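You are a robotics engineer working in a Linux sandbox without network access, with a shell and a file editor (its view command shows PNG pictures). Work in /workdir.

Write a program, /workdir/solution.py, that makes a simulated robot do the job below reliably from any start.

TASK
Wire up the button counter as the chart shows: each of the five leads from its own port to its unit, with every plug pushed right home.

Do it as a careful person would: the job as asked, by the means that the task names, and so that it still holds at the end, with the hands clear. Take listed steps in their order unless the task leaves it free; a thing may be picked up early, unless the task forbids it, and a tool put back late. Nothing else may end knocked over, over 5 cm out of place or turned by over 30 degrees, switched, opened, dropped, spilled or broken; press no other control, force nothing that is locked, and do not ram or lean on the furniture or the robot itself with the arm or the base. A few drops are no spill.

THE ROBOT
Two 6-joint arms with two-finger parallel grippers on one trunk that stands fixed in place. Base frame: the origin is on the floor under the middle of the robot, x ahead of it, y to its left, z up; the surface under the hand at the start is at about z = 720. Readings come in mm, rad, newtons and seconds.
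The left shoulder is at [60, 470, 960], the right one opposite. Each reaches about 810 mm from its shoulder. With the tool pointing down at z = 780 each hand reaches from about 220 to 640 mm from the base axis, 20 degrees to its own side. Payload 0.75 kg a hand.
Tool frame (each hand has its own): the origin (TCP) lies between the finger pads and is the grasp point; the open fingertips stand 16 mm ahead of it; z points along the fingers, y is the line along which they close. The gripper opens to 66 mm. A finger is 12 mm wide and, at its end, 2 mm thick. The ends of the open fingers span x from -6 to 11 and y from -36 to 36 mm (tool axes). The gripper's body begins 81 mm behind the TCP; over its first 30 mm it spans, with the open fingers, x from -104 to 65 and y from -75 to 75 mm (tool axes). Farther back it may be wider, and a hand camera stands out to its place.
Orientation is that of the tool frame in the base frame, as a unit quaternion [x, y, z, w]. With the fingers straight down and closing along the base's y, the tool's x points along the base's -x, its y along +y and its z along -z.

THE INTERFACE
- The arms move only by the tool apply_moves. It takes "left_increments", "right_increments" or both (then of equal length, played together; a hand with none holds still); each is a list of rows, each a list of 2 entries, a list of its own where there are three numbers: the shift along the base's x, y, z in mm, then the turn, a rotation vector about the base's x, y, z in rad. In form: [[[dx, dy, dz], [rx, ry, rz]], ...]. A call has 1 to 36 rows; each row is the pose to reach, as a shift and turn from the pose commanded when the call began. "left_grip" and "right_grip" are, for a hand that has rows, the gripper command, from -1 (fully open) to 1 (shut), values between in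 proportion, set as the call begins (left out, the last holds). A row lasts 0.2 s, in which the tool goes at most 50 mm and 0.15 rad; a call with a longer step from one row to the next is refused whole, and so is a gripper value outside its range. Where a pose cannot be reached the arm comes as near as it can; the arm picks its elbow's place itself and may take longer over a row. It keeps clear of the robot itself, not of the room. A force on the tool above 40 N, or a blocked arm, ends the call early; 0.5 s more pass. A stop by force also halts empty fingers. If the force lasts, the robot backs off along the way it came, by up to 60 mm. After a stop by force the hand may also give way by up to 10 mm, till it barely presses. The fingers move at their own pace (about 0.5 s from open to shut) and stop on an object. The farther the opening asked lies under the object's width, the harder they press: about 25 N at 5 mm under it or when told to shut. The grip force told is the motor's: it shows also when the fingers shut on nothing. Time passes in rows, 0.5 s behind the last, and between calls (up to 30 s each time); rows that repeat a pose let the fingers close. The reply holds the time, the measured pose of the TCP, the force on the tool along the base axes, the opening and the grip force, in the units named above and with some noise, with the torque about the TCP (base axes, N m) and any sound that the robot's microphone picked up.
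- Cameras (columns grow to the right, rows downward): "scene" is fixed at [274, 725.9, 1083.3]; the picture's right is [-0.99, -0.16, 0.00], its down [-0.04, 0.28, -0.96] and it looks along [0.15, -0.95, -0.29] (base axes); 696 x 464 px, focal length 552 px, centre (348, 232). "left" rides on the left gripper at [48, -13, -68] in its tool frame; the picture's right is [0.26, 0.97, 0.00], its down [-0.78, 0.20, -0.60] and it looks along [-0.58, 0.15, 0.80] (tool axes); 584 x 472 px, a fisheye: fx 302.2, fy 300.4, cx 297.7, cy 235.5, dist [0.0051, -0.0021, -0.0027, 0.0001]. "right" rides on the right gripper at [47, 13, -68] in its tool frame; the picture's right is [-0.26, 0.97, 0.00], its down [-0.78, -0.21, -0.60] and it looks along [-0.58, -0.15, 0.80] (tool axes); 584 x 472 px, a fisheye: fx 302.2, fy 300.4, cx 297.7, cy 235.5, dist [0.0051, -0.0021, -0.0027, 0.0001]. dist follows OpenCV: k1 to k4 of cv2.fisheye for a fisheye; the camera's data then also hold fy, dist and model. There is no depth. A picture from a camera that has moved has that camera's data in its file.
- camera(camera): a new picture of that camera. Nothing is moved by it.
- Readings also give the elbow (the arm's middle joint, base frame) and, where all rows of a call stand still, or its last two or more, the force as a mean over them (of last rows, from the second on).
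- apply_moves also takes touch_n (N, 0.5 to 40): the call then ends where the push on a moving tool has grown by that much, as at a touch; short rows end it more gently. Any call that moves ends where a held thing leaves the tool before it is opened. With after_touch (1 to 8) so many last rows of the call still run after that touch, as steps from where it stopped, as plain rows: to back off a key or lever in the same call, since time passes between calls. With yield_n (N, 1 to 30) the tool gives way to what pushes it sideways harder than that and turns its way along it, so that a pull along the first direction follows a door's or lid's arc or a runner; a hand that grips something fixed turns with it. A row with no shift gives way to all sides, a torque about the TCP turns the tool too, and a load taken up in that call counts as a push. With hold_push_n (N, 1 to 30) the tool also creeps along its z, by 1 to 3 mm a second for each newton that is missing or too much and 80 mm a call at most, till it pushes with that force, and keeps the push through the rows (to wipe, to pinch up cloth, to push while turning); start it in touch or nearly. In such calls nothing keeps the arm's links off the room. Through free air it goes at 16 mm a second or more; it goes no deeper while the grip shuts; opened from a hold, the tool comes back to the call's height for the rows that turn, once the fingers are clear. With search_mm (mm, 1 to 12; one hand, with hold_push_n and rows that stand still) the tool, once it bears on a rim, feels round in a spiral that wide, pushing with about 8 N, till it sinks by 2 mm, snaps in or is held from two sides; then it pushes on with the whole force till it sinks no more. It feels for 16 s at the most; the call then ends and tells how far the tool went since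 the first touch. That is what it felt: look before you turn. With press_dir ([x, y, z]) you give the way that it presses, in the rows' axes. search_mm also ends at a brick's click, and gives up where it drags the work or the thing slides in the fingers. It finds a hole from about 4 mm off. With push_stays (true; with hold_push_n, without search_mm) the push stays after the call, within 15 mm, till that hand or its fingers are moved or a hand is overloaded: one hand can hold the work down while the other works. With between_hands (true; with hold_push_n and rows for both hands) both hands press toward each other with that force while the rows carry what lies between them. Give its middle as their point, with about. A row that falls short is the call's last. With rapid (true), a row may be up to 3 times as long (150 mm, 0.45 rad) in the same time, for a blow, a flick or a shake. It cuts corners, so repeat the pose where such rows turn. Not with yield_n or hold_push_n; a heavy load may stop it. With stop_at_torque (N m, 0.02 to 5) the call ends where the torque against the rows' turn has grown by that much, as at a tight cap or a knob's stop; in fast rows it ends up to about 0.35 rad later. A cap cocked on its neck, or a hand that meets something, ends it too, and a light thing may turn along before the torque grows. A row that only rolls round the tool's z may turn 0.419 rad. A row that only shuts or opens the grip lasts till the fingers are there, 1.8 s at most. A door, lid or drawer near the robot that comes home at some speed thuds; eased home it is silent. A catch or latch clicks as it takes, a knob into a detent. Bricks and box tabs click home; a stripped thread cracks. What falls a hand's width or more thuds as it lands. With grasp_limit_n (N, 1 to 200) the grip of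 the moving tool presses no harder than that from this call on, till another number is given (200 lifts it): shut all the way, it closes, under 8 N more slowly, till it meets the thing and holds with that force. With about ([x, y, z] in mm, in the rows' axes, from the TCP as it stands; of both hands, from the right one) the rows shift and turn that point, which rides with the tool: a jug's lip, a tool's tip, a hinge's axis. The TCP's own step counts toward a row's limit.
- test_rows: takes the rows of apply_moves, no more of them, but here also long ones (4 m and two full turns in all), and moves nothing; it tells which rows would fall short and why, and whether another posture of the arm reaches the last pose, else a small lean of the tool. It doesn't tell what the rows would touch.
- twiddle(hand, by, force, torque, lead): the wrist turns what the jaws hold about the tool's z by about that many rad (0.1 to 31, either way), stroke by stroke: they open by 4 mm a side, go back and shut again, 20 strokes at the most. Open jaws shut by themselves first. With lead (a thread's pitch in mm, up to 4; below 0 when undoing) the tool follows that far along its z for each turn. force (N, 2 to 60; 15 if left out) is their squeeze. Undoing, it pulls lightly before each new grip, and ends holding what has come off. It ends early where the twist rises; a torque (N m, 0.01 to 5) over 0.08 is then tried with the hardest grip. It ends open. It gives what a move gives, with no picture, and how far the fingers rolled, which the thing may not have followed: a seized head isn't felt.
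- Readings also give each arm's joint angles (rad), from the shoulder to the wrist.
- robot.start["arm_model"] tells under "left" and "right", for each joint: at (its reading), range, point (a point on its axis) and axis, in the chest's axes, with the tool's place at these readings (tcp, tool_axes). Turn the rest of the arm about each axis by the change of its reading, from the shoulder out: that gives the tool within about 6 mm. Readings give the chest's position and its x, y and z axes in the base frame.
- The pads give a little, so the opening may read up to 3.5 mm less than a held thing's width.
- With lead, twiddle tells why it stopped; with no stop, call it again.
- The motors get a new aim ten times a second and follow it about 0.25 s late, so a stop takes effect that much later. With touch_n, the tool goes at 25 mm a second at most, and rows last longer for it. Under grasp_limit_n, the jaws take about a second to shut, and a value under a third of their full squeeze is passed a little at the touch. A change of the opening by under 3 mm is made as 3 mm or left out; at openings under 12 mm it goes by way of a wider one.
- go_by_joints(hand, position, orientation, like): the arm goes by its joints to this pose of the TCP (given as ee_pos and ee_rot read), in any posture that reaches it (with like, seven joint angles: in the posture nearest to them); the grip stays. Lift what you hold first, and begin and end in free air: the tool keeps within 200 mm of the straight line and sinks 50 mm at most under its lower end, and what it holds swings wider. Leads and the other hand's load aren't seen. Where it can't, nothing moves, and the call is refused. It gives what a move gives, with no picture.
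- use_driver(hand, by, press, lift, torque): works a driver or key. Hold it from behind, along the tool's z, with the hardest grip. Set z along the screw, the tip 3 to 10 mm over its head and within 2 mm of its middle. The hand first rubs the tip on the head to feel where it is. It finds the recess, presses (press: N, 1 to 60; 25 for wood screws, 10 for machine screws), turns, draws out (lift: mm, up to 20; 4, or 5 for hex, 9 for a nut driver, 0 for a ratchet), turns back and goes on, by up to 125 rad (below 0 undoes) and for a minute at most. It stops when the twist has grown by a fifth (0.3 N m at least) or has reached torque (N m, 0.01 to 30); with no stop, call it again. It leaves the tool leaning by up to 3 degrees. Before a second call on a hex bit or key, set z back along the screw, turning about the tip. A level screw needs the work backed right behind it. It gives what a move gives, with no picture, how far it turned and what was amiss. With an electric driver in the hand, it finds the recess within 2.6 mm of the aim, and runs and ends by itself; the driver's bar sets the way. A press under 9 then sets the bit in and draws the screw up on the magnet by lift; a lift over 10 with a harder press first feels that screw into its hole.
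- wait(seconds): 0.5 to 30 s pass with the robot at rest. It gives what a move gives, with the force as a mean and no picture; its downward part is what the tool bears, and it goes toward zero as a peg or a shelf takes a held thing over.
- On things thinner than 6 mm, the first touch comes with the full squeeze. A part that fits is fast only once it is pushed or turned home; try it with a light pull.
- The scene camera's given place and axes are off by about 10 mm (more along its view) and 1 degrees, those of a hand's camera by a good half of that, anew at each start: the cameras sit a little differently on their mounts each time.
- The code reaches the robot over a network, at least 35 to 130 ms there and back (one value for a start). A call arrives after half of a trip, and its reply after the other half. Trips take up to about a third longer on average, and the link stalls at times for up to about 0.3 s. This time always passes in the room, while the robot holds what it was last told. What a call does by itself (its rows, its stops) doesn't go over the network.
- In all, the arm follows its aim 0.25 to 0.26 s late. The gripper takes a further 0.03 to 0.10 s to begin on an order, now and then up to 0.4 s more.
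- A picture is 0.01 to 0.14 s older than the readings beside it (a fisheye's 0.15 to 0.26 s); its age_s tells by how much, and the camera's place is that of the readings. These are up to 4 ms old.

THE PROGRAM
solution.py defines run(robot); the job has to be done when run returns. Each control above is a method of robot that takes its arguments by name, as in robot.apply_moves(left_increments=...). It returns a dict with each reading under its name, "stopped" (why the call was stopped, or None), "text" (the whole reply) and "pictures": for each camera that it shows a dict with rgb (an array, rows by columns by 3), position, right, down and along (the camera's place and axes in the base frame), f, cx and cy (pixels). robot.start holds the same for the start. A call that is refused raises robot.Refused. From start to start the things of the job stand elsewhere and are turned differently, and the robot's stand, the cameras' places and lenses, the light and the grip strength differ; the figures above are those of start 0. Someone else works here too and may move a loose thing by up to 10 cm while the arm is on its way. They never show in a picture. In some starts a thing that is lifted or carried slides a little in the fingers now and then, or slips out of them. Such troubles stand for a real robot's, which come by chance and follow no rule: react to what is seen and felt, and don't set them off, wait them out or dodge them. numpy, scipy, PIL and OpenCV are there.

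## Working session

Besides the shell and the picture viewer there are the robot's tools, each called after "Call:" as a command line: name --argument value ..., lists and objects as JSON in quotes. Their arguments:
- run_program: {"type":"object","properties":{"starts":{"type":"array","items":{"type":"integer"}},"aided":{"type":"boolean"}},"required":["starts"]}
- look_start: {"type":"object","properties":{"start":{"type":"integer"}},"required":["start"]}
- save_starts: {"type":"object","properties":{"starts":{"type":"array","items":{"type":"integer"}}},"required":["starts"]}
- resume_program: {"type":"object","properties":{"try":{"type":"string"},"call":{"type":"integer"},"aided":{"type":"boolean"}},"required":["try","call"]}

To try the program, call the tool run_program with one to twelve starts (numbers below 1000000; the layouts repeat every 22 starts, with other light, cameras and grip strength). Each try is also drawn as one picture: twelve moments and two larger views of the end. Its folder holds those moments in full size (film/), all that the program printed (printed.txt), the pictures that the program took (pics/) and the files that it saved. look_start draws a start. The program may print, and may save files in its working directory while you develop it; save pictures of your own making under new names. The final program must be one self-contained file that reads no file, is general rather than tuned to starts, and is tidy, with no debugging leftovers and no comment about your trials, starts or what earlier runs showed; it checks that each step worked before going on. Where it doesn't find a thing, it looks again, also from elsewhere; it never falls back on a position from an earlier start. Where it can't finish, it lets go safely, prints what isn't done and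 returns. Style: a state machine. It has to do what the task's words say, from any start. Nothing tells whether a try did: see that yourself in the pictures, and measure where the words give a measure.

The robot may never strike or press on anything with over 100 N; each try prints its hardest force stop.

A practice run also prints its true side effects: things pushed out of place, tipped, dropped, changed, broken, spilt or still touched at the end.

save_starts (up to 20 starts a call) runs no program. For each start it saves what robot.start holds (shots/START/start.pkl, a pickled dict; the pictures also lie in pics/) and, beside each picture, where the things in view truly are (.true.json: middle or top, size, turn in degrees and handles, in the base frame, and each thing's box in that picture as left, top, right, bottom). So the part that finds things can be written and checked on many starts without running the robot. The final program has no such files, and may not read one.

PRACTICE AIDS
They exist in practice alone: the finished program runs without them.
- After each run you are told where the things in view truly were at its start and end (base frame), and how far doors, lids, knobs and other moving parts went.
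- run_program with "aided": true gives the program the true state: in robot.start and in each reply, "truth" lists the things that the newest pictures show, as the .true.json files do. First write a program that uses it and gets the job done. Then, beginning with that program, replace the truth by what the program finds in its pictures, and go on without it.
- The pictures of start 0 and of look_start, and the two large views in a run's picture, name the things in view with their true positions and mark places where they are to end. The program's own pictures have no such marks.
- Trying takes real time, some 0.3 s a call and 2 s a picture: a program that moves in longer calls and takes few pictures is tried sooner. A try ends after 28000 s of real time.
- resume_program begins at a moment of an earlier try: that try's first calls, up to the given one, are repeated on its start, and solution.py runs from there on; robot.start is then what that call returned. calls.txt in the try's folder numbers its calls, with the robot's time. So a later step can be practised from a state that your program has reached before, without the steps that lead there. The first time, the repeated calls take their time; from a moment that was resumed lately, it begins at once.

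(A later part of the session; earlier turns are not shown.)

```bash
cd /workdir && cat src/c_arm.py
```

```text
# ---------------------------------------------------------------- the arms

def hand_pose(x, y, z, yaw=0.0, lean=0.0):
    """The tool's pose with the fingers pointing down, and `lean` degrees forward along the heading `yaw`."""
    return shift(x, y, z) @ turn(yaw, 180 - lean)


def loft(*sections):
    """Points that fill a solid of rectangular sections, each given as z and its ranges in x and y."""
    shares = np.linspace(0, 1, 4)
    layers = np.vstack([np.linspace(a, b, 4) for a, b in zip(sections, sections[1:])])
    return np.array([[x0 + u * (x1 - x0), y0 + v * (y1 - y0), z]
                     for z, x0, x1, y0, y1 in layers for u in shares for v in shares])


FINGER = loft((17.7, -1.3, 9, 0, 2.8), (-16, -13, 15.3, 0, 17), (-40, -27, 32, 0, 33), (-72, -27, 32, 0, 33))
PALM = np.vstack([loft((-72, -22, 22, -78, 78), (-100, -22, 22, -78, 78)),
                  loft((-50, 30, 65, -35, 35), (-100, 30, 65, -35, 35)),
                  loft((-97, -115, 0, -28, 28), (-138, -115, 0, -28, 28))])


def fingers(opening):
    """Points of both fingers in the tool frame."""
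    return [(FINGER + [0, opening / 2, 0]) * [1, side, 1] for side in (1, -1)]


def collides(tool, opening, obstacles=OBSTACLES):
    """Whether the hand at this pose comes too near an obstacle."""
    shape = np.vstack(fingers(opening) + [PALM])
    margin = (1.5 + 0.04 * (18 - shape[:, 2]))[:, None]
    x, y, z = apply(tool, shape).T[..., None]
    x0, x1, y0, y1, top = obstacles.T
    return bool(((x > x0 - margin) & (x < x1) & (y > y0 - margin) & (y < y1 + margin) & (z < top + margin)).any())


class Linkage:
    """The six joints of one arm, in the base frame."""

    JOINTS = [0, 1, 3, 4, 5, 6]
    SCALE = np.array([1, 1, 1, 200, 200, 200.0])

    def __init__(self, start, side):
        model = {name: np.array(value, float) for name, value in start["arm_model"][side].items()}
        chest = pose_of(Rotation.from_matrix(np.transpose(start["chest axes"])).as_matrix(), start["chest position"])
        self.at, self.range = model["at"][self.JOINTS], model["range"][self.JOINTS]
        self.points = apply(chest, model["point"][self.JOINTS])
        self.axes = unit(model["axis"][self.JOINTS] @ chest[:3, :3].T)
        self.tool = chest @ pose_of(Rotation.from_matrix(model["tool_axes"].T).as_matrix(), model["tcp"])
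        self.wrist = apply(inv(self.tool), self.points[4])
        self.screws = np.zeros((6, 4, 4))
        self.screws[:, :3, :3] = np.cross(np.eye(3), self.axes[:, None])
        self.screws[:, :3, 3] = np.cross(self.points, self.axes)

    def forward(self, angles):
        """The tool's pose, with the joints' axes and a point on each; also for many postures at once."""
        change = (angles - self.at)[..., None, None]
        links = np.eye(4) + np.sin(change) * self.screws + (1 - np.cos(change)) * (self.screws @ self.screws)
        for i in range(1, 6):
            links[..., i, :, :] = links[..., i - 1, :, :] @ links[..., i, :, :]
        axes = (links[..., :3, :3] @ self.axes[..., None])[..., 0]
        points = (links[..., :3, :3] @ self.points[..., None])[..., 0] + links[..., :3, 3]
        return links[..., 5, :, :] @ self.tool, axes, points

    def loads(self, angles):
        """The lever, in m, with which the hand's weight bears on each joint."""
        tool, axes, points = self.forward(angles)
        hand = tool[..., None, :3, 3] - 110 * tool[..., None, :3, 2]
        return (np.cross(hand - points, -UP) * axes).sum(-1) / 1000

    def bearing(self, tool):
        """The direction from the shoulder to the wrist, and the tool's heading against it, in rad."""
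        x, y, _ = apply(tool, self.wrist) - self.points[1]
        side = complex(tool[0, 1], tool[1, 1])
        return np.arctan2(y, x), np.angle(side / complex(-y, x))

    def inverse(self, tool, angles=None):
        """The posture that comes nearest to a pose, and by how many mm it misses."""
        if angles is None:
            angles = np.array([0, 0.5, 1.1, 0, 1.3, 0])
            swing, roll = np.subtract(self.bearing(tool), self.bearing(self.tool))
            angles[[0, 5]] = self.at[[0, 5]] + [swing, roll] * np.sign(self.axes[[0, 5], 2])
        for _ in range(25):
            pose, axes, points = self.forward(angles)
            miss = self.SCALE * np.r_[tool[:3, 3] - pose[:3, 3], cv2.Rodrigues(tool[:3, :3] @ pose[:3, :3].T)[0][:, 0]]
            if miss @ miss < 1e-3:
                break
            jac = np.c_[np.cross(axes, pose[:3, 3] - points), axes] * self.SCALE
            step = np.linalg.solve(jac @ jac.T + 50 * np.eye(6), jac @ miss)
            angles = np.clip(angles + step * min(1, 0.4 / np.abs(step).max()), *self.range.T)
        return angles, np.linalg.norm(miss)


class Arm:
    """One arm with its hand and camera. Poses are true ones, in the board frame."""

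    PLAY = np.array([5.5, 11.5, 8.0, 3.0, 2.5, 6.0]) / 1000
    SAG = np.array([0.0, 42.0, 34.0, 80.0, 80.0, 0.0]) / 1000
    STIFFNESS = np.array([75.0, 200, 200, 60, 80, 40])
    # A command that lies farther than this from the tool counts as a blocked arm.
    LONGEST_WINDUP = 79.0
    # The front (x) and top (z) of the robot's stand in the base frame, and what has to stay out of it.
    STAND, SHAPE = (180.0, 868.0), np.vstack(fingers(26) + [PALM])
    # How large its errors may be: the joints' offsets and sag, and the camera's seat on the hand.
    ERRORS = np.r_[np.full(6, 0.035), 0.001, 0.03, 0.03, 0.05, 0.05, 0.05, 5, 5, 8, np.full(3, 0.01)]

    def __init__(self, rig, side):
        start = rig.robot.start
        self.rig, self.side, self.sign = rig, side, 1 if side == "left" else -1
        self.linkage = Linkage(start, side)
        self.errors, self.lag, self.slack = np.zeros(len(self.ERRORS)), np.zeros(6), np.zeros(6)
        self.lens = Picture(start["pictures"][side])
        self.mount = inv(self.linkage.tool) @ self.lens.read_pose
        self.sightings = []
        self._read(start)

    def _read(self, reply):
        self.reply = reply
        self.width, self.squeeze = reply[self.side + "_grip_width"], reply[self.side + "_grasp_force"]
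        self.force = np.array(reply[self.side + "_force"], float)
        tool = pose_of(Rotation.from_quat(reply[self.side + "_ee_rot"]).as_matrix(), reply[self.side + "_ee_pos"])
        self.angles = self.linkage.inverse(tool, np.array(reply[self.side + "_joint angles"])[Linkage.JOINTS])[0]

    def _bend(self, angles, errors):
        return errors[:6] + errors[6:12] * self.linkage.loads(angles)

    def camera_in_base(self, angles, errors):
        return self.linkage.forward(angles + self._bend(angles, errors))[0] @ self.mount @ twist(errors[12:])

    @property
    def seat(self):
        """The camera's pose in the tool frame."""
        return self.mount @ twist(self.errors[12:])

    @property
    def pose(self):
        return inv(self.rig.board) @ self.linkage.forward(self.angles + self._bend(self.angles, self.errors))[0]

    def posture(self, pose):
        """The joints' readings at a pose, and by how many mm they miss it."""
        angles, miss = self.linkage.inverse(self.rig.board @ pose)
        return angles - self._bend(angles, self.errors), miss

    def strain(self, pose):
        """0 for a pose within easy reach, 1 at the limit of what is safely reached, more beyond."""
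        wrist = apply(self.rig.board @ pose, self.linkage.wrist) - self.linkage.points[1]
        stretch = (np.linalg.norm(wrist) - 540) / 48
        if stretch > 1.3:
            return stretch
        angles, miss = self.posture(pose)
        if (apply(self._command(angles, 0), self.SHAPE)[:, ::2] < self.STAND).all(1).any():
            return np.inf
        spare = np.minimum(angles - self.linkage.range[:, 0], self.linkage.range[:, 1] - angles)
        return max(0, miss, stretch, (0.4 - spare[[0, 1, 3, 4, 5]].min()) / 0.3, (0.55 - angles[4]) / 0.3,
                   (abs(angles[3]) - 1.3) / 0.6)

    def _command(self, angles, lag):
        """The pose to command so that the joints rest at these readings."""
        return self.linkage.forward(angles + lag - self.SAG * self.linkage.loads(angles))[0]

    def _run(self, path, lags, opening=None, **options):
        """One call: a row for each posture, aimed beyond it by its lag. False if it was stopped."""
        before, first = self.angles, self._command(self.angles, self.lag)
        rows = [[(pose[:3, 3] - first[:3, 3]).tolist(), untwist(pose @ inv(first))[3:].tolist()]
                for pose in self._command(np.array(path), np.array(lags))]
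        if opening is not None:
            options[self.side + "_grip"] = 1 - opening / 33
        self._read(self.rig.robot.apply_moves(**{self.side + "_increments": rows}, **options))
        if "measured" in (self.reply["stopped"] or ""):
            self.lag = self.SAG * self.linkage.loads(self.angles)
        elif self.reply["stopped"]:
            self.lag = np.clip(self.lag + self.angles - before, -self.PLAY, self.PLAY) / 2
        else:
            self.lag = path[-1] + lags[-1] - self.angles
        return not self.reply["stopped"]

    def _line(self, start, end, pace, ease):
        """Postures between two others that keep the tool on a straight line, `pace` mm apart."""
        poses = self.linkage.forward(np.array([start, end]))[0]
        length = max(np.linalg.norm(poses[1, :3, 3] - poses[0, :3, 3]), 2.8 * pace * np.linalg.norm(end - start), 0.1)
        tail = [length - rest for rest in (0.45 * pace, 0.1 * pace, 0) if rest == 0 or ease and length > 2 * rest]
        shares = np.r_[np.linspace(0, tail[0], int(tail[0] / pace) + 2)[1:], tail[1:]][:, None] / length
        path, places = start + shares * (end - start), poses[0, :3, 3] + shares * (poses[1, :3, 3] - poses[0, :3, 3])
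        for _ in range(3):
            tools, axes, points = self.linkage.forward(path)
            jac = np.cross(axes[:, :3], tools[:, None, :3, 3] - points[:, :3]).swapaxes(1, 2)
            path[:, :3] += np.linalg.solve(jac, (places - tools[:, :3, 3])[..., None])[..., 0]
        return list(path)

    def _drag(self, lag, change):
        """How far the joints trail their aim after a change of their angles, through friction."""
        way = np.sign(change) * (np.abs(change) > 0.05 * self.PLAY)
        return np.where(way != 0, way * np.maximum(way * lag, 0.85 * self.PLAY), lag)

    def move(self, *poses, pace=32.0, **options):
        """Goes through the poses, aiming beyond them by the joints' friction. False if it was stopped."""
        self.lag = np.clip(self.lag, -1.3 * self.PLAY, 1.3 * self.PLAY)
        line = [self.angles]
        for pose in poses:
            line += self._line(line[-1], self.posture(pose)[0], pace, pose is poses[-1])
        states = [np.array([self.angles, self.lag])]
        for angles in line[1:]:
            lag = self._drag(states[-1][1], angles - states[-1][0])
            step = untwist(inv(self._command(*states[-1])) @ self._command(angles, lag))
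            parts = int(max(np.linalg.norm(step[:3]) / 46, np.linalg.norm(step[3:]) / 0.138)) + 1
            states += list(np.linspace(states[-1], [angles, lag], parts + 1)[1:])
        states = np.array(states[1:] + states[-1:])
        done = all(self._run(*states[i:i + 36].swapaxes(0, 1), **options) for i in range(0, len(states), 36))
        self.slack = np.clip(self.lag, -self.PLAY, self.PLAY)
        return done

    def travel(self, pose, height=70.0, **options):
        """Goes up, over and down to a pose. False if it didn't get there."""
        ends = [self.pose, pose]
        if np.linalg.norm(untwist(inv(pose) @ self.pose) * [1, 1, 1, 100, 100, 100]) < 50:
            ends = []
        way = [shift(z=height - end[2, 3]) @ end for end in ends if end[2, 3] < height - 5]
        if self.move(*way, pose, pace=42, **options) and not self.reached(pose):
            self.move(pose)
        return self.reached(pose)

    def reached(self, pose):
        return np.linalg.norm(self.pose[:3, 3] - pose[:3, 3]) < 12

    def press(self, poses, point, force):
        """Goes through the poses, a row each, while it pushes with a force along the board's x at a point.

        The joints are soft, so each is wound up by what its share of that force bends it.
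        """
        states = [np.array([self.angles, self.lag])]
        for pose in poses:
            angles = self.posture(pose)[0]
            _, axes, points = self.linkage.forward(angles)
            levers = np.cross(axes, apply(self.rig.board, point) - points) @ self.rig.board[:3, 0] / 1000
            give = levers / self.STIFFNESS
            softness = np.linalg.norm((self._command(angles, give) - self._command(angles, 0))[:3, 3])
            self.slack = self._drag(self.slack, angles - states[-1][0]) if force else np.zeros(6)
            state = np.array([angles, self.slack + give * min(force, self.LONGEST_WINDUP / softness)])
            parts = 1 + int(np.abs((state - states[-1]).sum(0)).max() / (0.04 if len(states) == 1 else 0.1))
            states += list(np.linspace(states[-1], state, parts + 1)[1:])
        return self._run(*np.array(states[1:] + states[-1:]).swapaxes(0, 1))

    def grip(self, opening):
        """Moves the fingers alone."""
        return self._run([self.angles] * 3, [self.lag] * 3, opening)

    def look(self):
        """A picture, which also knows the posture it was taken in and where the fingers leave it free."""
        picture = Picture(self.rig.robot.camera(camera=self.side)["pictures"][self.side])
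        picture.angles = self.linkage.inverse(picture.read_pose @ inv(self.mount), self.angles)[0]
        picture.arm, picture.free = self, np.ones_like(picture.grey)
        for finger in fingers(self.width):
            pixels = picture.project(apply(inv(self.seat), finger[finger[:, 2] > -41]))
            cv2.fillConvexPoly(picture.free, cv2.convexHull(pixels.astype(np.int32)), 0)
        picture.free[330:] = 0
        picture.free = cv2.erode(picture.free, np.ones((11, 11)))
        return picture

    def camera(self, picture):
        return inv(self.rig.board) @ self.camera_in_base(picture.angles, self.errors)


class Rig:
    """Both arms and the board, with the errors of their readings learnt from sightings of the print."""

    USUAL_BOARD = shift(520, -70, 720 + PORT_HEIGHT)
    BOARD_SPREAD = [100, 100, 5, 0.2]

    def __init__(self, robot):
        self.robot, self.panel = robot, Panel()
        self.board_offset = np.zeros(4)
        self.arms = [Arm(self, "right"), Arm(self, "left")]

    def _board(self, offset):
        return self.USUAL_BOARD @ twist([*offset[:3], 0, 0, offset[3]])

    @property
    def board(self):
        return self._board(self.board_offset)

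    def calibrate(self):
        """Fits the board's place and the arms' errors to all sightings."""
        batches = []
        for arm, part in zip(self.arms, np.split(np.arange(4, 4 + 2 * len(Arm.ERRORS)), 2)):
            if arm.sightings:
                angles, points, pixels = zip(*arm.sightings)
                index = np.repeat(np.arange(len(points)), [len(p) for p in points])
                batches.append((arm, part, np.array(angles), index, np.vstack(points), np.vstack(pixels)))

        def residuals(x):
            rows = []
            for arm, part, angles, index, points, pixels in batches:
                cameras = arm.camera_in_base(angles, x[part])[index]
                rays = np.einsum("nij,ni->nj", cameras[:, :3, :3], apply(self._board(x), points) - cameras[:, :3, 3])
                rows.append(arm.lens.project(rays) - pixels)
            return np.vstack(rows)

        x = np.concatenate([self.board_offset] + [arm.errors for arm in self.arms])
        spread = np.concatenate([self.BOARD_SPREAD] + [Arm.ERRORS for _ in self.arms])
        for soft in (30, 2):
            x, self.covariance, self.misfit = solve(residuals, x, spread, soft, rounds=2)
        self.board_offset = x[:4]
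        self.arms[0].errors, self.arms[1].errors = np.split(x[4:], 2)

    def sight(self, picture):
        """Finds the print in a picture and learns from it. Returns how many letters were found."""
        arm, panel = picture.arm, self.panel
        camera, known = arm.camera(picture), len(arm.sightings)
        if known == 0:
            found = max((panel.search(picture, shift(0, y) @ camera) for y in (0, -65, 65)), key=lambda f: len(f[1]))
        elif known < 5:
            stages = [(panel.words, 8), (panel.words, 6), (panel.letters, 3), (panel.letters, 1.5)]
            found = panel.register(picture, panel.vote(picture, camera, 35)[1], (15, 0.08), stages)
        else:
            found = panel.register(picture, camera, (2, 0.01), [(panel.letters, 3), (panel.letters, 1.5)])
        _, points, pixels = found
        if len(points) >= (12 if known < 5 else 3):
            arm.sightings.append((picture.angles, points, pixels))
            self.calibrate()
        return len(points)
```

```bash
cd /workdir && cat src/d_plugs.py
```

```text
# ---------------------------------------------------------------- the leads
# Plug frame: the origin is the middle of the body's front, where the pin starts; x runs along the pin.

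BODY_LENGTH, BODY_HEIGHT, BODY_ROUNDING = 31.7, 12.0, 2.4
BODY_MIDDLE = shift(-BODY_LENGTH / 2)
LYING = BODY_HEIGHT / 2 - PORT_HEIGHT

# The stretch of a lead that matters for taking its plug, in mm behind the plug's front.
TRAIL = np.arange(-30, 291)


class Port(NamedTuple):
    name: str
    y: float


class Lead(NamedTuple):
    colour: str
    hue: tuple
    width: float
    pin: float
    keyed: bool
    length: float
    ports: tuple


# The wiring as the chart gives it: each lead's two sockets, left one first, with their places along the fronts.
LEADS = [
    Lead("blue", (-0.44, -0.12, 0.56), 12.9, 14, False, 330, (Port("light gate", 195.1), Port("GATE", 80.0))),
    Lead("red", (0.70, -0.32, -0.38), 12.9, 30, False, 480, (Port("bowl feeder", 344.8), Port("FEEDER", 40.0))),
    Lead("black", (), 12.6, 10, False, 560, (Port("POWER", 0.0), Port("battery", -374.9))),
    Lead("green", (-0.29, 0.44, -0.16), 16.8, 9, True, 440, (Port("PRINT", -40.0), Port("label printer", -268.1))),
    Lead("yellow", (0.44, 0.22, -0.66), 12.9, 14, False, 300, (Port("START", -80.0), Port("start key", -168.1))),
]


def tint(picture, lead, shade=0.6):
    """How much each pixel looks like a lead's colour, from 0 to 1. Black is darker than `shade` of what's around."""
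    key = lead.hue or shade
    if key not in picture.tints:
        pixels = picture.rgb[::4, ::4].reshape(-1, 3)
        greyish = pixels[np.ptp(pixels, axis=1) < 0.3 * pixels.max(1)]
        bright = greyish[greyish.sum(1) > np.percentile(greyish.sum(1), 70)]
        light = picture.rgb / np.median(bright, axis=0)
        if lead.hue:
            grey = light.mean(2, keepdims=True)
            chroma, hue = (light - grey) / (grey + 0.05) / np.linalg.norm(lead.hue), unit(np.array(lead.hue))
            along = chroma @ hue
            likeness = (along - 1.6 * np.linalg.norm(chroma - along[..., None] * hue, axis=2) - 0.2) / 0.35
        else:
            around = cv2.blur(cv2.dilate(light.min(2), np.ones((41, 41))), (21, 21))
            likeness = np.minimum((shade - light.max(2) / np.clip(around, 0.4, 1.1)) / 0.2,
                                  (0.14 - np.ptp(light, axis=2)) / 0.05)
        picture.tints[key] = np.clip(likeness, 0, 1).astype(np.float32)
    return picture.tints[key]


def outline(lead, eye, held):
    """Points on a plug's outline as seen from `eye`, with the outward direction at each."""
    half = np.array([BODY_LENGTH, lead.width, BODY_HEIGHT]) / 2 - BODY_ROUNDING
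    middle = BODY_MIDDLE[:3, 3]
    seen_from, points, normals = eye - middle, [], []
    for along, i, j in ((0, 1, 2), (1, 2, 0), (2, 0, 1)):
        for side_i, side_j in ((-1, -1), (-1, 1), (1, -1), (1, 1)):
            if (side_i * seen_from[i] > half[i]) == (side_j * seen_from[j] > half[j]):
                continue
            corner = np.roll([0, side_i, side_j], along) * half
            shares = np.linspace(-0.9, 0.9, 12 if along == 0 else 6)
            if along == 0 and held and side_i * seen_from[1] > 0:
                shares = np.linspace(-1, -0.7, 4)
            if along == 1 and side_j < 0 and side_i < 0:
                shares = np.array([-1, -0.9, 0.9, 1])
            normal = unit(np.cross(np.eye(3)[along], corner - seen_from))
            normal *= np.sign(normal @ corner)
            points.append(middle + corner + np.outer(shares, np.eye(3)[along] * half) + BODY_ROUNDING * normal)
            normals.append(np.tile(normal, (len(shares), 1)))
    back = np.linspace(5, 9.5, 4)[:, None]
    for normal in unit(np.cross([[1, 0, 0], [-1, 0, 0]], eye)):
        points.append((BODY_LENGTH + back) * [-1, 0, 0] + normal * (4.15 - 0.145 * back))
        normals.append(np.tile(normal, (len(back), 1)))
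    return np.vstack(points), np.vstack(normals)


def find_edges(picture, lead, view, points, normals, reach):
    """Seeks the rim of a lead's colour across an outline. Returns pixels, outward directions and which were found."""
    seen = apply(view, points)
    pixels = picture.project(seen)
    along = np.cross(seen, normals @ view[:3, :3].T)
    along = unit(picture.project(seen + 0.2 * unit(along)) - pixels)
    outward = along[:, ::-1] * [-1, 1]
    outward *= np.sign(((picture.project(apply(view, points + 0.2 * normals)) - pixels) * outward).sum(1))[:, None]
    line = pixels[:, None] + np.arange(-reach - 3, reach + 3.1, 0.5)[:, None] * outward[:, None]
    colour = sum(picture.sample(line + k * along[:, None], picture.rgb) for k in (-1, 0, 1)) / 3
    likeness, grey = picture.sample(line, tint(picture, lead)), colour.mean(2)
    if lead.hue:
        falls = np.clip(2 * (likeness[:, :-12] - likeness[:, 12:]) - 0.4, 0, 1)
    else:
        falls = likeness[:, :-12] * np.clip((grey[:, 12:] - grey[:, :-12]) / (grey[:, :-12] + 10), 0, 1)
    peaks = [summit(row) for row in np.linalg.norm(colour[:, 8:-4] - colour[:, 4:-8], axis=2) * falls]
    offset = np.array([place[0] / 2 - reach for place, _ in peaks])
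    found = (np.array([height for _, height in peaks]) > 10) & (np.abs(offset) < reach) & picture.shows(pixels)
    return pixels + offset[:, None] * outward, outward, found


def fit_plug(picture, camera, lead, guess, spread, held=False):
    """Fits a plug's outline in a picture, starting from a guess that is off by about `spread` (mm, degrees).

    Returns its pose, in the frame of `camera` and `guess`, and the share of its outline that was seen there.
    The seventh parameter of the fit is by how many pixels the lens's blur moves all edges outward.
    """
    step, spread = np.zeros(7), np.r_[spread[:3], np.radians(spread[3:]), 0.2]

    def plug(x):
        return guess @ BODY_MIDDLE @ twist(x) @ inv(BODY_MIDDLE)

    scale = picture.focal[0] / np.linalg.norm((inv(camera) @ guess @ BODY_MIDDLE)[:3, 3])
    for reach in np.maximum(np.round(np.array([5, 3.5, 2, 1, 0.6]) * scale), 2):
        view = inv(camera) @ plug(step)
        points, normals = outline(lead, inv(view)[:3, 3], held)
        pixels, outward, found = find_edges(picture, lead, view, points, normals, reach)
        if found.sum() < 8:
            return guess, 0.0
        noise = max(0.8, 0.2 * reach)

        def residuals(x):
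            misses = picture.project(apply(inv(camera) @ plug(x), points)) - pixels
            return ((misses * outward).sum(1)[found] + x[6]) / noise

        step, _, misfit = solve(residuals, step, spread, soft=1.0, rounds=3)
    return plug(step), float((misfit * noise < 0.9).sum() / len(points))


def fit_held(picture, lead, hold):
    """Fits a plug that is in the fingers. Returns its pose in the tool and the share of its outline that was seen.

    The opening tells whether it is held on its side, flat or by its edges. Its roll is given as if it
    lay flat against the pads, since a round pin goes in either way.
    """
    arm, fits = picture.arm, []
    rolls = (90,) if arm.width < BODY_HEIGHT - 0.55 else (0,) if arm.width < lead.width else (-35, 35)
    for slips in ([(0, 0)], product((-7, 0, 7), (-15, 0, 15))):
        for (slip, pitch), roll in product(slips, rolls):
            guess = hold @ BODY_MIDDLE @ shift(slip) @ turn(0, pitch, roll) @ inv(BODY_MIDDLE)
            give = 12 if roll % 90 else 1
            pose, share = fit_plug(picture, arm.seat, lead, guess, [0.7, 1.2, 0.7, give, 3, 1], held=True)
            if np.linalg.norm((inv(hold @ BODY_MIDDLE) @ pose @ BODY_MIDDLE)[[0, 2], 3]) > 1.5:
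                pose, share = fit_plug(picture, arm.seat, lead, pose, [2, 1, 2, give, 6, 1], held=True)
            fits.append((pose @ turn(0, 0, np.degrees(np.arctan2(pose[1, 2], pose[1, 1]))), share))
        if max(share for _, share in fits) > (0.72 if lead.hue else 0.55):
            break
    return max(fits, key=lambda fit: fit[1])


def fit_seated(picture, lead, home):
    """Fits a plug that is more or less far in the port where its pose would be `home`. None if none is seen there."""
    camera = picture.arm.camera(picture)
    guesses = [home @ shift(-x) @ turn(0, 0, roll)
               for x in range(0, lead.pin, 5) for roll in ((0,) if lead.keyed else (0, 45))]
    pose, share = max((fit_plug(picture, camera, lead, guess, [3, 1, 0.7, 9, 2, 2]) for guess in guesses),
                      key=lambda fit: fit[1])
    return pose if share > 0.4 else None


def end_for_end(picture, camera, pose):
    """Whether a black plug lies the other way round than a pose says: its pin is brighter than its boot."""
    ends = [[[x, 0, 1] for x in range(3, 13)], [[-BODY_LENGTH - x, 0, 1] for x in range(3, 13)]]
    pin, boot = picture.sample(picture.project(apply(inv(camera) @ pose, ends))).mean(1)
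    return pin < boot


def draped(picture, lead, hold):
    """Whether another lead lies across a plug that is in the fingers."""
    pixels = picture.project(apply(inv(picture.arm.seat) @ hold, [[[-back, 0, 2] for back in range(42)]]))
    others = np.max([picture.sample(pixels, tint(picture, other, 0.44)) for other in LEADS if other is not lead], 0)
    return (others * picture.sample(pixels, picture.free) > 0.6).sum() > 2


def plug_pattern(lead, degrees):
    """Weights that answer to a plug seen from above: its colour on body and boot, none beside or before it."""
    y, x = np.meshgrid(*[np.arange(-32, 33.0)] * 2)
    angle = np.radians(degrees)
    along, across = x * np.cos(angle) + y * np.sin(angle), np.abs(y * np.cos(angle) - x * np.sin(angle))
    half = lead.width / 2
    parts = [((np.abs(along) < 14) & (across < half - 1), 0.75), ((along < -17) & (along > -29) & (across < 2.5), 0.25),
             ((np.abs(along) < 28) & (across > half + 2.5) & (across < half + 6), -0.6),
             ((along > 19) & (along < 26) & (across < 4), -0.3)]
    return sum(part * (weight / part.sum()) for part, weight in parts).astype(np.float32)


class Plug:
    """A loose plug as it was last seen. It is not `fitted` if only its lead's colour tells of it."""

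    def __init__(self, lead, pose, score=0.0):
        self.lead, self.pose, self.score, self.fitted = lead, pose, score, score > 0
        self.middle = (pose @ BODY_MIDDLE)[:3, 3]
        height = LYING if self.middle[2] < LYING + 3 else self.middle[2] - 0.5
        self.lying = shift(*self.middle[:2], height) @ turn(heading(pose)) @ inv(BODY_MIDDLE)
        self.flat = height == LYING and abs(pose[2, 0]) < 0.1
        self.inspected = False

    def near(self, point, within):
        return np.linalg.norm(self.middle[:2] - point[:2]) < within

    @property
    def peril(self):
        """0 for a plug that lies well away from the table's near edge, 1 or more for one that may be pushed over it."""
        return np.clip((Table.EDGE + 72 - self.middle[0]) / 25, 0, 1.5)


class Table:
    """What the cameras have shown of the table: a map of each lead's colour in cells of 1 mm, and the loose plugs."""

    CORNER, SIZE = np.array([-340, -620]), (340, 1060)
    EDGE, BOARD_EDGE = -300, -11

    def __init__(self):
        self.cells = np.dstack([*(np.indices(self.SIZE) + self.CORNER[:, None, None]), np.full(self.SIZE, LYING - 1)])
        x, y = self.cells[..., 0], self.cells[..., 1]
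        self.top = (self.EDGE < x) & (x < self.BOARD_EDGE) & (-595 < y) & (y < 430)
        self.maps = {lead: np.zeros(self.SIZE, np.float32) for lead in LEADS}
        self.unshaded = {lead: np.zeros(self.SIZE, np.float32) for lead in LEADS}
        self.patterns = {lead: [plug_pattern(lead, degrees) for degrees in range(0, 360, 10)] for lead in LEADS}
        self.plugs = []

    def read(self, image, points):
        """A map's values at these points."""
        cells = np.float32(points[..., 1::-1] - self.CORNER[::-1])
        return cv2.remap(image, cells.reshape(len(cells), -1, 2), None, cv2.INTER_LINEAR).reshape(cells.shape[:-1])

    def others(self, lead):
        """A map of all leads but one, in which shadows don't pass for the black one."""
        return np.max([self.unshaded[other] for other in LEADS if other is not lead], axis=0)

    def plugs_of(self, lead):
        return [plug for plug in self.plugs if plug.lead is lead]

    def forget(self, lead):
        """A lead has been moved: it has to be found again, and the others looked at before they are taken."""
        self.maps[lead][:] = self.unshaded[lead][:] = 0
        self.plugs = [plug for plug in self.plugs if plug.lead is not lead]
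        for plug in self.plugs:
            plug.inspected = False

    def update(self, picture, camera, wanted):
        """Learns from a picture. `wanted` gives the ports that each lead has yet to be plugged into."""
        rays = self.cells - camera[:3, 3]
        pixels = picture.project(rays @ camera[:3, :3])
        visible = picture.shows(pixels) & (picture.sample(pixels, picture.free) > 0.5)
        visible &= (np.hypot(rays[..., 0], rays[..., 1]) < -1.5 * rays[..., 2]) & (self.cells[..., 0] < -5)
        for lead in LEADS:
            colour = picture.sample(pixels, tint(picture, lead)) * visible
            self.maps[lead][visible] = colour[visible]
            self.unshaded[lead][visible] = (picture.sample(pixels, tint(picture, lead, 0.44)) * self.top)[visible]
            seated = [port for port in lead.ports if port not in wanted[lead]]
            found = self._find(picture, camera, lead, colour, seated) if wanted[lead] else []
            found = [plug for plug in sorted(found, key=lambda plug: -plug.score) if self._whole(plug, visible)]
            found = [plug for i, plug in enumerate(found) if not any(plug.near(p.middle, 16) for p in found[:i])]
            self._merge(lead, found, len(wanted[lead]))

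    def _whole(self, plug, visible):
        """Whether both ends of a plug are in view, or its pin's end lies against the board."""
        ends = apply(plug.pose, [[10, 0, 0], [-BODY_LENGTH - 10, 0, 0]])
        return np.all((self.read(np.float32(visible), ends) > 0.5) | [ends[0, 0] > -7, False])

    def _merge(self, lead, found, count):
        """Keeps the best sightings of a lead's plugs, and forgets those whose colour has gone from their place."""
        for old in self.plugs_of(lead):
            if self.read(self.maps[lead], apply(old.pose, [[-x, 0, 0] for x in range(4, 30, 3)])).mean() > 0.3:
                if old.inspected or not any(old.near(plug.middle, 25) for plug in found):
                    found = [plug for plug in found if not old.near(plug.middle, 25)] + [old]
        found.sort(key=lambda plug: -plug.score)
        self.plugs = [plug for plug in self.plugs if plug.lead is not lead] + found[:count]

    def _find(self, picture, camera, lead, colour, seated):
        """The plugs in one picture's map of a colour, but for those that are seated in a port."""
        thick = cv2.blur(colour, (9, 9)) - 0.6 * cv2.blur(colour, (41, 41))
        padded, eye = np.pad(colour, 46), camera[:3, 3]
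        for _ in range(8):
            row, column = np.unravel_index(np.argmax(thick), thick.shape)
            if thick[row, column] < 0.4:
                break
            cv2.circle(thick, (int(column), int(row)), 18, 0, -1)
            patch = padded[row:row + 93, column:column + 93]
            place, likeness = summit(np.array([cv2.matchTemplate(patch, p, cv2.TM_CCORR) for p in self.patterns[lead]]))
            middle = np.r_[self.CORNER + [row, column] + place[1:] - 14, LYING]
            aloft = middle + (eye - middle) * LYING / (LYING - eye[2])
            if likeness < 0.5 or any(np.hypot(aloft[0] + 18, aloft[1] - port.y) < 20 for port in seated):
                continue
            guess = shift(*middle) @ turn(10 * place[0]) @ inv(BODY_MIDDLE)
            pose, share = fit_plug(picture, camera, lead, guess, [4, 4, 1.5, 6, 4, 9])
            if not lead.hue and end_for_end(picture, camera, pose):
                pose, share = fit_plug(picture, camera, lead, pose @ shift(-BODY_LENGTH) @ turn(180), [4, 4, 1.5, 6, 4, 9])
            if share > 0.5 and likeness + share > 1.2:
                yield Plug(lead, pose, likeness + share)

    def trail(self, plug):
        """Follows a lead from its plug. Returns a point and the direction toward the plug for each mm in TRAIL."""
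        ridge, bends = cv2.GaussianBlur(self.maps[plug.lead], (0, 0), 1.5), np.array([0, -1, 1, -2, 2, -4, 4]) * 0.07
        straight = apply(plug.lying, [[-back, 0, 0] for back in range(TRAIL[0], 41 if plug.fitted else 11, 5)])
        paths = np.c_[straight[:, :2], np.full(len(straight), np.radians(heading(plug.lying)))][None]
        scores, knots = np.zeros(1), np.arange(TRAIL[0], TRAIL[-1] + 5, 5)
        while paths.shape[1] < len(knots):
            angles = paths[:, -1, 2:] + bends
            steps = np.dstack([paths[:, -1, :1] - 5 * np.cos(angles), paths[:, -1, 1:2] - 5 * np.sin(angles), angles])
            gains = (scores[:, None] + self.read(ridge, steps) - 3 * bends ** 2).ravel()
            best = np.argsort(-gains)[:60]
            paths, scores = np.hstack([paths[best // len(bends)], steps.reshape(-1, 1, 3)[best]]), gains[best]
        x, y, angle = (np.interp(TRAIL, knots, values) for values in paths[0].T)
        angle = np.convolve(np.pad(angle, 7, "edge"), np.ones(15) / 15, "valid")
        return np.c_[x, y], np.c_[np.cos(angle), np.sin(angle)]

    def align(self, lead, spot):
        """Shifts and turns a pose onto the stretch of a lead that runs nearest. Returns it, or None if there is none."""
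        along, across = np.meshgrid(np.arange(-12, 13, 3), [0, -7, 7], indexing="ij")
        stretch, options = np.dstack([along, across, 0 * along]), []
        for y, yaw in product(range(-22, 23), range(-40, 41, 8)):
            pose = spot @ shift(0, y) @ turn(yaw)
            middle, *flanks = self.read(self.maps[lead], apply(pose, stretch)).mean(0)
            options.append((middle - max(flanks) - abs(y) / 100 - abs(yaw) / 400, pose))
        score, pose = max(options, key=lambda option: option[0])
        return pose if score > 0.3 else None

    def trace_end(self, lead, known=None):
        """Follows a lead's colour from a known point, across short breaks, and takes its end for a hidden plug."""
        colour, places, end = self.unshaded[lead], self.cells[..., :2], None
        _, labels, sizes, _ = cv2.connectedComponentsWithStats(np.uint8(colour - cv2.blur(colour, (25, 25)) > 0.3))
        cable = np.uint8((sizes[labels, cv2.CC_STAT_AREA] > 50) & (labels > 0))
        left = cv2.dilate(cable, np.ones((13, 13)))
        known = places.reshape(-1, 2)[np.argmax(cable)] if known is None else known[:2]
        front = left & (np.linalg.norm(places - known, axis=2) < 70)
        while front.any():
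            left, end = left - front, front
            front = left & cv2.dilate(end, np.ones((7, 7)))
            if not front.any():
                front = left & cv2.dilate(end, np.ones((71, 71)))
        if end is not None:
            tip = places[end > 0].mean(0)
            near = places[cable > 0][np.argsort(np.linalg.norm(places[cable > 0] - tip, axis=1))[:120]]
            x, y = near[:15].mean(0) - near.mean(0)
            self.plugs.append(Plug(lead, shift(*near[:15].mean(0), LYING) @ turn(np.degrees(np.arctan2(y, x)))))
```

```bash
cd /workdir && cat src/e_plan.py
```

```text
# ---------------------------------------------------------------- choosing what to take, and how

class Grasp(NamedTuple):
    """A way to take a lying plug: how far behind its front, how the hand is turned (degrees), and
    how far the fingertips stay above the table. A high grasp passes over cables that lie beside the plug."""

    back: int
    lean: float
    roll: float
    flip: float
    clear: float

    @property
    def by_cable(self):
        return self.back > BODY_LENGTH

    @property
    def firm(self):
        """Whether a plug that is held this way can be pushed into a port."""
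        return 10 < self.back < 21 and abs(self.roll) + self.lean / 2 < 28 and not self.flip and self.clear < 2

    @property
    def cost(self):
        return ((0.5 + self.back / 150 if self.by_cable else abs(self.back - 15) / 14)
                + abs(self.lean - 20) / 50 + (self.roll / 18) ** 2 + self.flip / 180
                + (self.clear > 2) * (0.5 + (self.lean + 2 * abs(self.roll)) / 30))

    def opening(self, lead):
        return 20 if self.by_cable else lead.width + (7 if self.roll else 10)

    def tool(self, lead, spot):
        """The tool's pose for a spot on a lead; the spot's x points toward the pin."""
        pose = turn(self.flip, 0, self.roll) @ turn(0, 180 - self.lean)
        lowest = apply(pose, np.vstack(fingers(self.opening(lead))))[:, 2].min()
        return spot @ pose @ shift(z=(self.clear - BODY_HEIGHT / 2 - lowest) / pose[2, 2])


GRASPS = [Grasp(*choice) for choice in (
    *product((15, 11, 20, 5, 26), (4, 11, 18, 26, 34), (0, -10, 10, -18, 18, -28, 28), (0, 180), (0.7, 5.2)),
    *product(range(50, 231, 12), (4, 18, 34), (0,), (0, 180), (-0.3,)))]


class Plan(NamedTuple):
    """A plug to take at a spot, and the slide along the table that frees it from under other leads.
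    Unless it goes `direct` to its port, it is only to be laid down somewhere handier."""

    plug: Plug
    port: Port
    arm: Arm
    grasp: Grasp
    spot: np.ndarray
    slide: np.ndarray
    direct: bool

    @property
    def tool(self):
        return self.grasp.tool(self.plug.lead, self.spot)


def squared(hold, grasp):
    """A plug's pose in the tool once the pads have centred it and turned it flat against them."""
    spot, side = (hold @ shift(-grasp.back))[:3, 3] * [1, 0, 1], np.array([0, -1 if grasp.flip else 1, 0])
    along = unit(hold[:3, 0] * [1, 0, 1])
    return pose_of(np.array([along, side, np.cross(along, side)]).T, spot) @ shift(grasp.back)


def gripped_well(hold, highest):
    """Whether the pads bear on the middle of a plug's body, at most so far above its axis."""
    x, _, z = apply(inv(hold), [3, 0, 14])
    return -26 < x < -10 and z < highest


def at_port(port, x=0.0, y=0.0, z=0.0, roll=0.0):
    """A plug's pose that is so far from home in a port."""
    return shift(x, port.y + y, z) @ turn(0, 0, roll)


def showing(lead, port, roll):
    """Where a plug is held in front of its port to be measured, with the bare table behind it."""
    return at_port(port, -lead.pin - 95, 0, 28, roll)


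def best_roll(arm, lead, port, hold):
    """The handiest roll about the pin for putting in a plug that has the pose `hold` in the tool, with its cost."""
    options = [(np.inf, 0)]
    for roll in (0,) if lead.keyed else (0, -15, 15, -30, 30):
        tools = [pose @ inv(hold) for pose in (at_port(port, roll=roll), showing(lead, port, roll))]
        strain = max(arm.strain(tools[0]), arm.strain(tools[1]) - 0.3)
        if strain < 1 and not collides(tools[0], lead.width):
            options.append((1.5 * strain ** 2 + abs(roll) / 60, roll))
    return min(options)


def course(lead, first, second, stiffness):
    """Points on the curve that a lead is likely to take between plugs at two poses; the second one may give way."""
    t = np.linspace(0, 1, 40)[:, None]
    weights = np.c_[(1 - t) ** 3, 3 * t * (1 - t) ** 2, 3 * t ** 2 * (1 - t), t ** 3]
    for reach in range(40, 500, 10):
        curve = weights @ np.vstack([apply(first, [[-42, 0, 0], [-42 - reach, 0, 0]]),
                                     apply(second, [[-42 - stiffness * reach, 0, 0], [-42, 0, 0]])])[:, :2]
        if np.linalg.norm(np.diff(curve, axis=0), axis=1).sum() > lead.length - 20:
            break
    return curve


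class Planner:
    """Weighs the ways to take each loose plug.

    The counter's own ports are served first, so that no lead closes a loop over the plugs that lie before them.
    A plug near the table's edge is taken before its lead's other end, whose move could push it over.
    """

    MOVING_COST, UNIT_PORT_COST = 3.0, 3.5

    def __init__(self, arms, table, wanted):
        self.arms, self.table, self.wanted = arms, table, wanted
        self.setbacks, self.port_costs, self.left = [], {}, []

    def _partner(self, plug):
        return next((other for other in self.table.plugs_of(plug.lead) if other is not plug), None)

    def _port(self, plug):
        """The port that a plug belongs in: the left plug of a lead goes to its left port."""
        ports, partner = self.wanted[plug.lead], self._partner(plug)
        divide = partner.middle[1] if partner else np.mean([port.y for port in ports])
        return ports[0] if plug.middle[1] > divide else ports[-1]

    def _port_cost(self, arm, lead, port, lean):
        if (arm, port, lean) not in self.port_costs:
            hold = inv(shift(-15) @ turn(0, 180 - lean) @ shift(z=-15))
            self.port_costs[arm, port, lean] = best_roll(arm, lead, port, hold)[0]
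        return self.port_costs[arm, port, lean]

    def _hindrance(self, plug, port):
        """What it costs to serve a port now: its lead may come to lie on loose plugs, or across their way."""
        lead, partner = plug.lead, self._partner(plug)
        if partner:
            curve = course(lead, at_port(port), partner.lying, 0.4)[:30]
        else:
            curve = course(lead, *map(at_port, lead.ports), 1)
        cost = self.UNIT_PORT_COST * (abs(port.y) > 100) + max(0, Table.EDGE + 20 - curve[:, 0].min()) / 30
        cost += (4 * partner.peril if partner else 0) - 3 * plug.peril
        for other in self.table.plugs:
            if other.lead is not lead:
                body = apply(other.lying, [[[0, 0, 0]], [[-25, 0, 0]], [[-50, 0, 0]]])[..., :2]
                cost += 2 * np.exp(-(np.linalg.norm(curve - body, axis=2).min() / 35) ** 2)
                cost += 0.4 * ((other.middle[1] - port.y) * (self._port(other).y - port.y) < 0)
        return cost

    def _clutter(self, lead, points, directions):
        """For each mm along a trail: other leads beside the plug or its cable, those over it, and its own colour."""
        across = np.arange(-16, 17)
        strip = points[:, None] + across[:, None] * (directions[:, None, ::-1] * [-1, 1])
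        others = np.clip(2 * cv2.blur(self.table.read(self.table.others(lead), strip), (3, 3)) - 0.8, 0, 1)
        own = self.table.read(self.table.maps[lead], strip)
        beside = (others * (np.abs(across) < np.where(TRAIL > 42, 12, lead.width / 2 + 7)[:, None])).max(1)
        over = (others[:, 15:18].mean(1) > np.maximum(0.4, own[:, 15:18].mean(1))) & (TRAIL > -lead.pin)
        return beside, over, own[:, 13:20].max(1)

    def _ways(self, plug):
        """The grasps of a plug, each with its spot, its slide, and how much other leads are in its way."""
        points, directions = self.table.trail(plug)
        beside, over, own = self._clutter(plug.lead, points, directions)
        crossings = TRAIL[over]
        for back, grasps in groupby(GRASPS, lambda grasp: grasp.back):
            zone, index = np.abs(TRAIL - back) < 11, back - TRAIL[0]
            if back < BODY_LENGTH and plug.fitted:
                spot = plug.lying @ shift(-back)
            elif back > BODY_LENGTH and own[zone].mean() > 0.6:
                spot = shift(*points[index], LYING) @ turn(np.degrees(np.arctan2(*directions[index, ::-1])))
            else:
                continue
            ahead, behind = crossings[crossings < back - 9], crossings[crossings >= back - 9].min(initial=999) - back
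            length = ahead.max() + plug.lead.pin + 12 if len(ahead) else 20 * (behind > 120)
            length = min(length, 130) if plug.fitted else 110
            slid = spot[:2, 3] - length * spot[:2, 0]
            slid[0] = np.clip(slid[0], min(spot[0, 3], Table.EDGE + 30), -60 if length > 20 else max(spot[0, 3], -60))
            snag = 5 * np.clip(1.3 - (behind - length) / 80, 0, 1) + 3 * (behind < 11) + length / 150
            snag += max(0, Table.EDGE + 22 - spot[0, 3]) / 2
            for grasp in grasps:
                yield grasp, spot, np.r_[slid - spot[:2, 3], 0], snag, beside[zone].mean() * (0.25 if grasp.clear > 2 else 1)

    def _options(self, plug, busy):
        """The plans for one plug, with their costs short of what the arm's reach adds."""
        lead, port = plug.lead, self._port(plug)
        setbacks = [old.grasp for old in self.setbacks if old.plug.lead is lead and old.plug.near(plug.middle, 25)]
        order = self._hindrance(plug, port) + 2 * (not plug.fitted) - 0.5 * plug.inspected
        for grasp, spot, slide, snag, clutter in self._ways(plug):
            cost = order + grasp.cost + snag + 4 * clutter
            cost += sum(0.3 + 1.2 * (abs(old.back - grasp.back) < 14) + 0.5 * (old == grasp) for old in setbacks)
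            for arm in self.arms:
                plan, switch = Plan(plug, port, arm, grasp, spot, slide, False), 0.3 * (arm is not busy)
                yield cost + switch + self.MOVING_COST, plan
                if grasp.firm and plug.flat and clutter < 0.15:
                    yield cost + switch + self._port_cost(arm, lead, port, grasp.lean), plan._replace(direct=True)

    def _reach_cost(self, arm, tool, opening):
        seated = [[-BODY_LENGTH - 12, 0, port.y - 7, port.y + 7, 6]
                  for lead in LEADS for port in lead.ports if port not in self.wanted[lead]]
        obstacles, above = np.vstack([OBSTACLES, *seated]), tool @ shift(z=-90)
        if collides(tool, opening, obstacles) or collides(above, 50):
            return np.inf
        strain = arm.strain(tool)
        return np.inf if strain > 1 or arm.strain(above) > 1.3 else strain ** 2

    def choose(self, busy):
        """The cheapest plan, or None. `busy` is the arm that is at work already."""
        options = [option for plug in self.table.plugs for option in self._options(plug, busy)]
        best, least = None, np.inf
        for cost, plan in sorted(options, key=lambda option: option[0]):
            if cost >= least:
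                break
            cost += self._reach_cost(plan.arm, plan.tool, plan.grasp.opening(plan.plug.lead))
            if cost < least and self._reach_cost(plan.arm, shift(*plan.slide) @ plan.tool, 12) < np.inf:
                best, least = plan, cost
        return best

    def place(self, plan, hold, lifted):
        """A clear place for a held plug, near the pose it was lifted from, where it can be taken to a port; or None."""
        lead, table, here = plan.plug.lead, self.table, (lifted @ BODY_MIDDLE)[:2, 3]
        room = cv2.distanceTransform(np.uint8(cv2.blur(table.others(lead), (3, 3)) < 0.4), cv2.DIST_L2, 3)
        anchors = [np.array([-50, port.y]) for port in lead.ports if port not in self.wanted[lead]]
        self.left.append((lead, plan.plug.middle[:2]))
        options, trailing = [], np.clip((plan.grasp.back - 60) / 50, 0, 1)
        for x, y, yaw in product(range(-240, -69, 20), range(-480, 361, 20), range(-120, 121, 20)):
            pose = shift(x, y, LYING) @ turn(yaw) @ inv(BODY_MIDDLE)
            axis = apply(pose, [[-back, 0, 0] for back in range(-lead.pin, max(plan.grasp.back, 70), 10)])
            stretch = sum(max(0, np.linalg.norm(axis[-1, :2] - anchor) + 100 - lead.length) for anchor in anchors)
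            cost = np.clip(28 - table.read(room, axis), 0, None).max() / 6 + stretch / 20
            cost += np.hypot(*([x, y] - here)) / 150 + abs(heading(inv(lifted) @ pose)) / 120 + abs(x + 140) / 200
            cost += trailing * self._drag_cost(plan, pose)
            cost += sum(1.5 for other, place in self.left if other is lead and np.hypot(*([x, y] - place)) < 25)
            options.append((cost, pose))
        best, least = None, np.inf
        for cost, pose in sorted(options, key=lambda option: option[0]):
            if cost >= least:
                break
            cost += self._reach_cost(plan.arm, pose @ inv(hold), 30)
            if cost < least:
                cost += self._next_cost(lead, plan.port, pose)
            if cost < least:
                best, least = pose, cost
        return best

    @staticmethod
    def _drag_cost(plan, pose):
        """A plug that is held far back on its cable only trails: how far a pose is from one it can be drawn to."""
        hand, back = apply(pose, [-plan.grasp.back, 0, 0]), plan.grasp.back
        pull = plan.plug.middle - hand
        return (np.linalg.norm(hand + back * unit(pull) - pose[:3, 3]) + 2 * max(0, back - np.linalg.norm(pull))) / 25

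    def _next_cost(self, lead, port, pose):
        """How handy a plug that lies at a pose is to put into its port."""
        costs = [4.0]
        for arm, lean in product(self.arms, (11, 26)):
            cost = self._port_cost(arm, lead, port, lean)
            if cost < min(costs):
                tool = Grasp(15, lean, 0, 0, 0.7).tool(lead, pose @ shift(-15))
                costs.append(cost + 2 * self._reach_cost(arm, tool, lead.width + 10))
        return min(costs)
```

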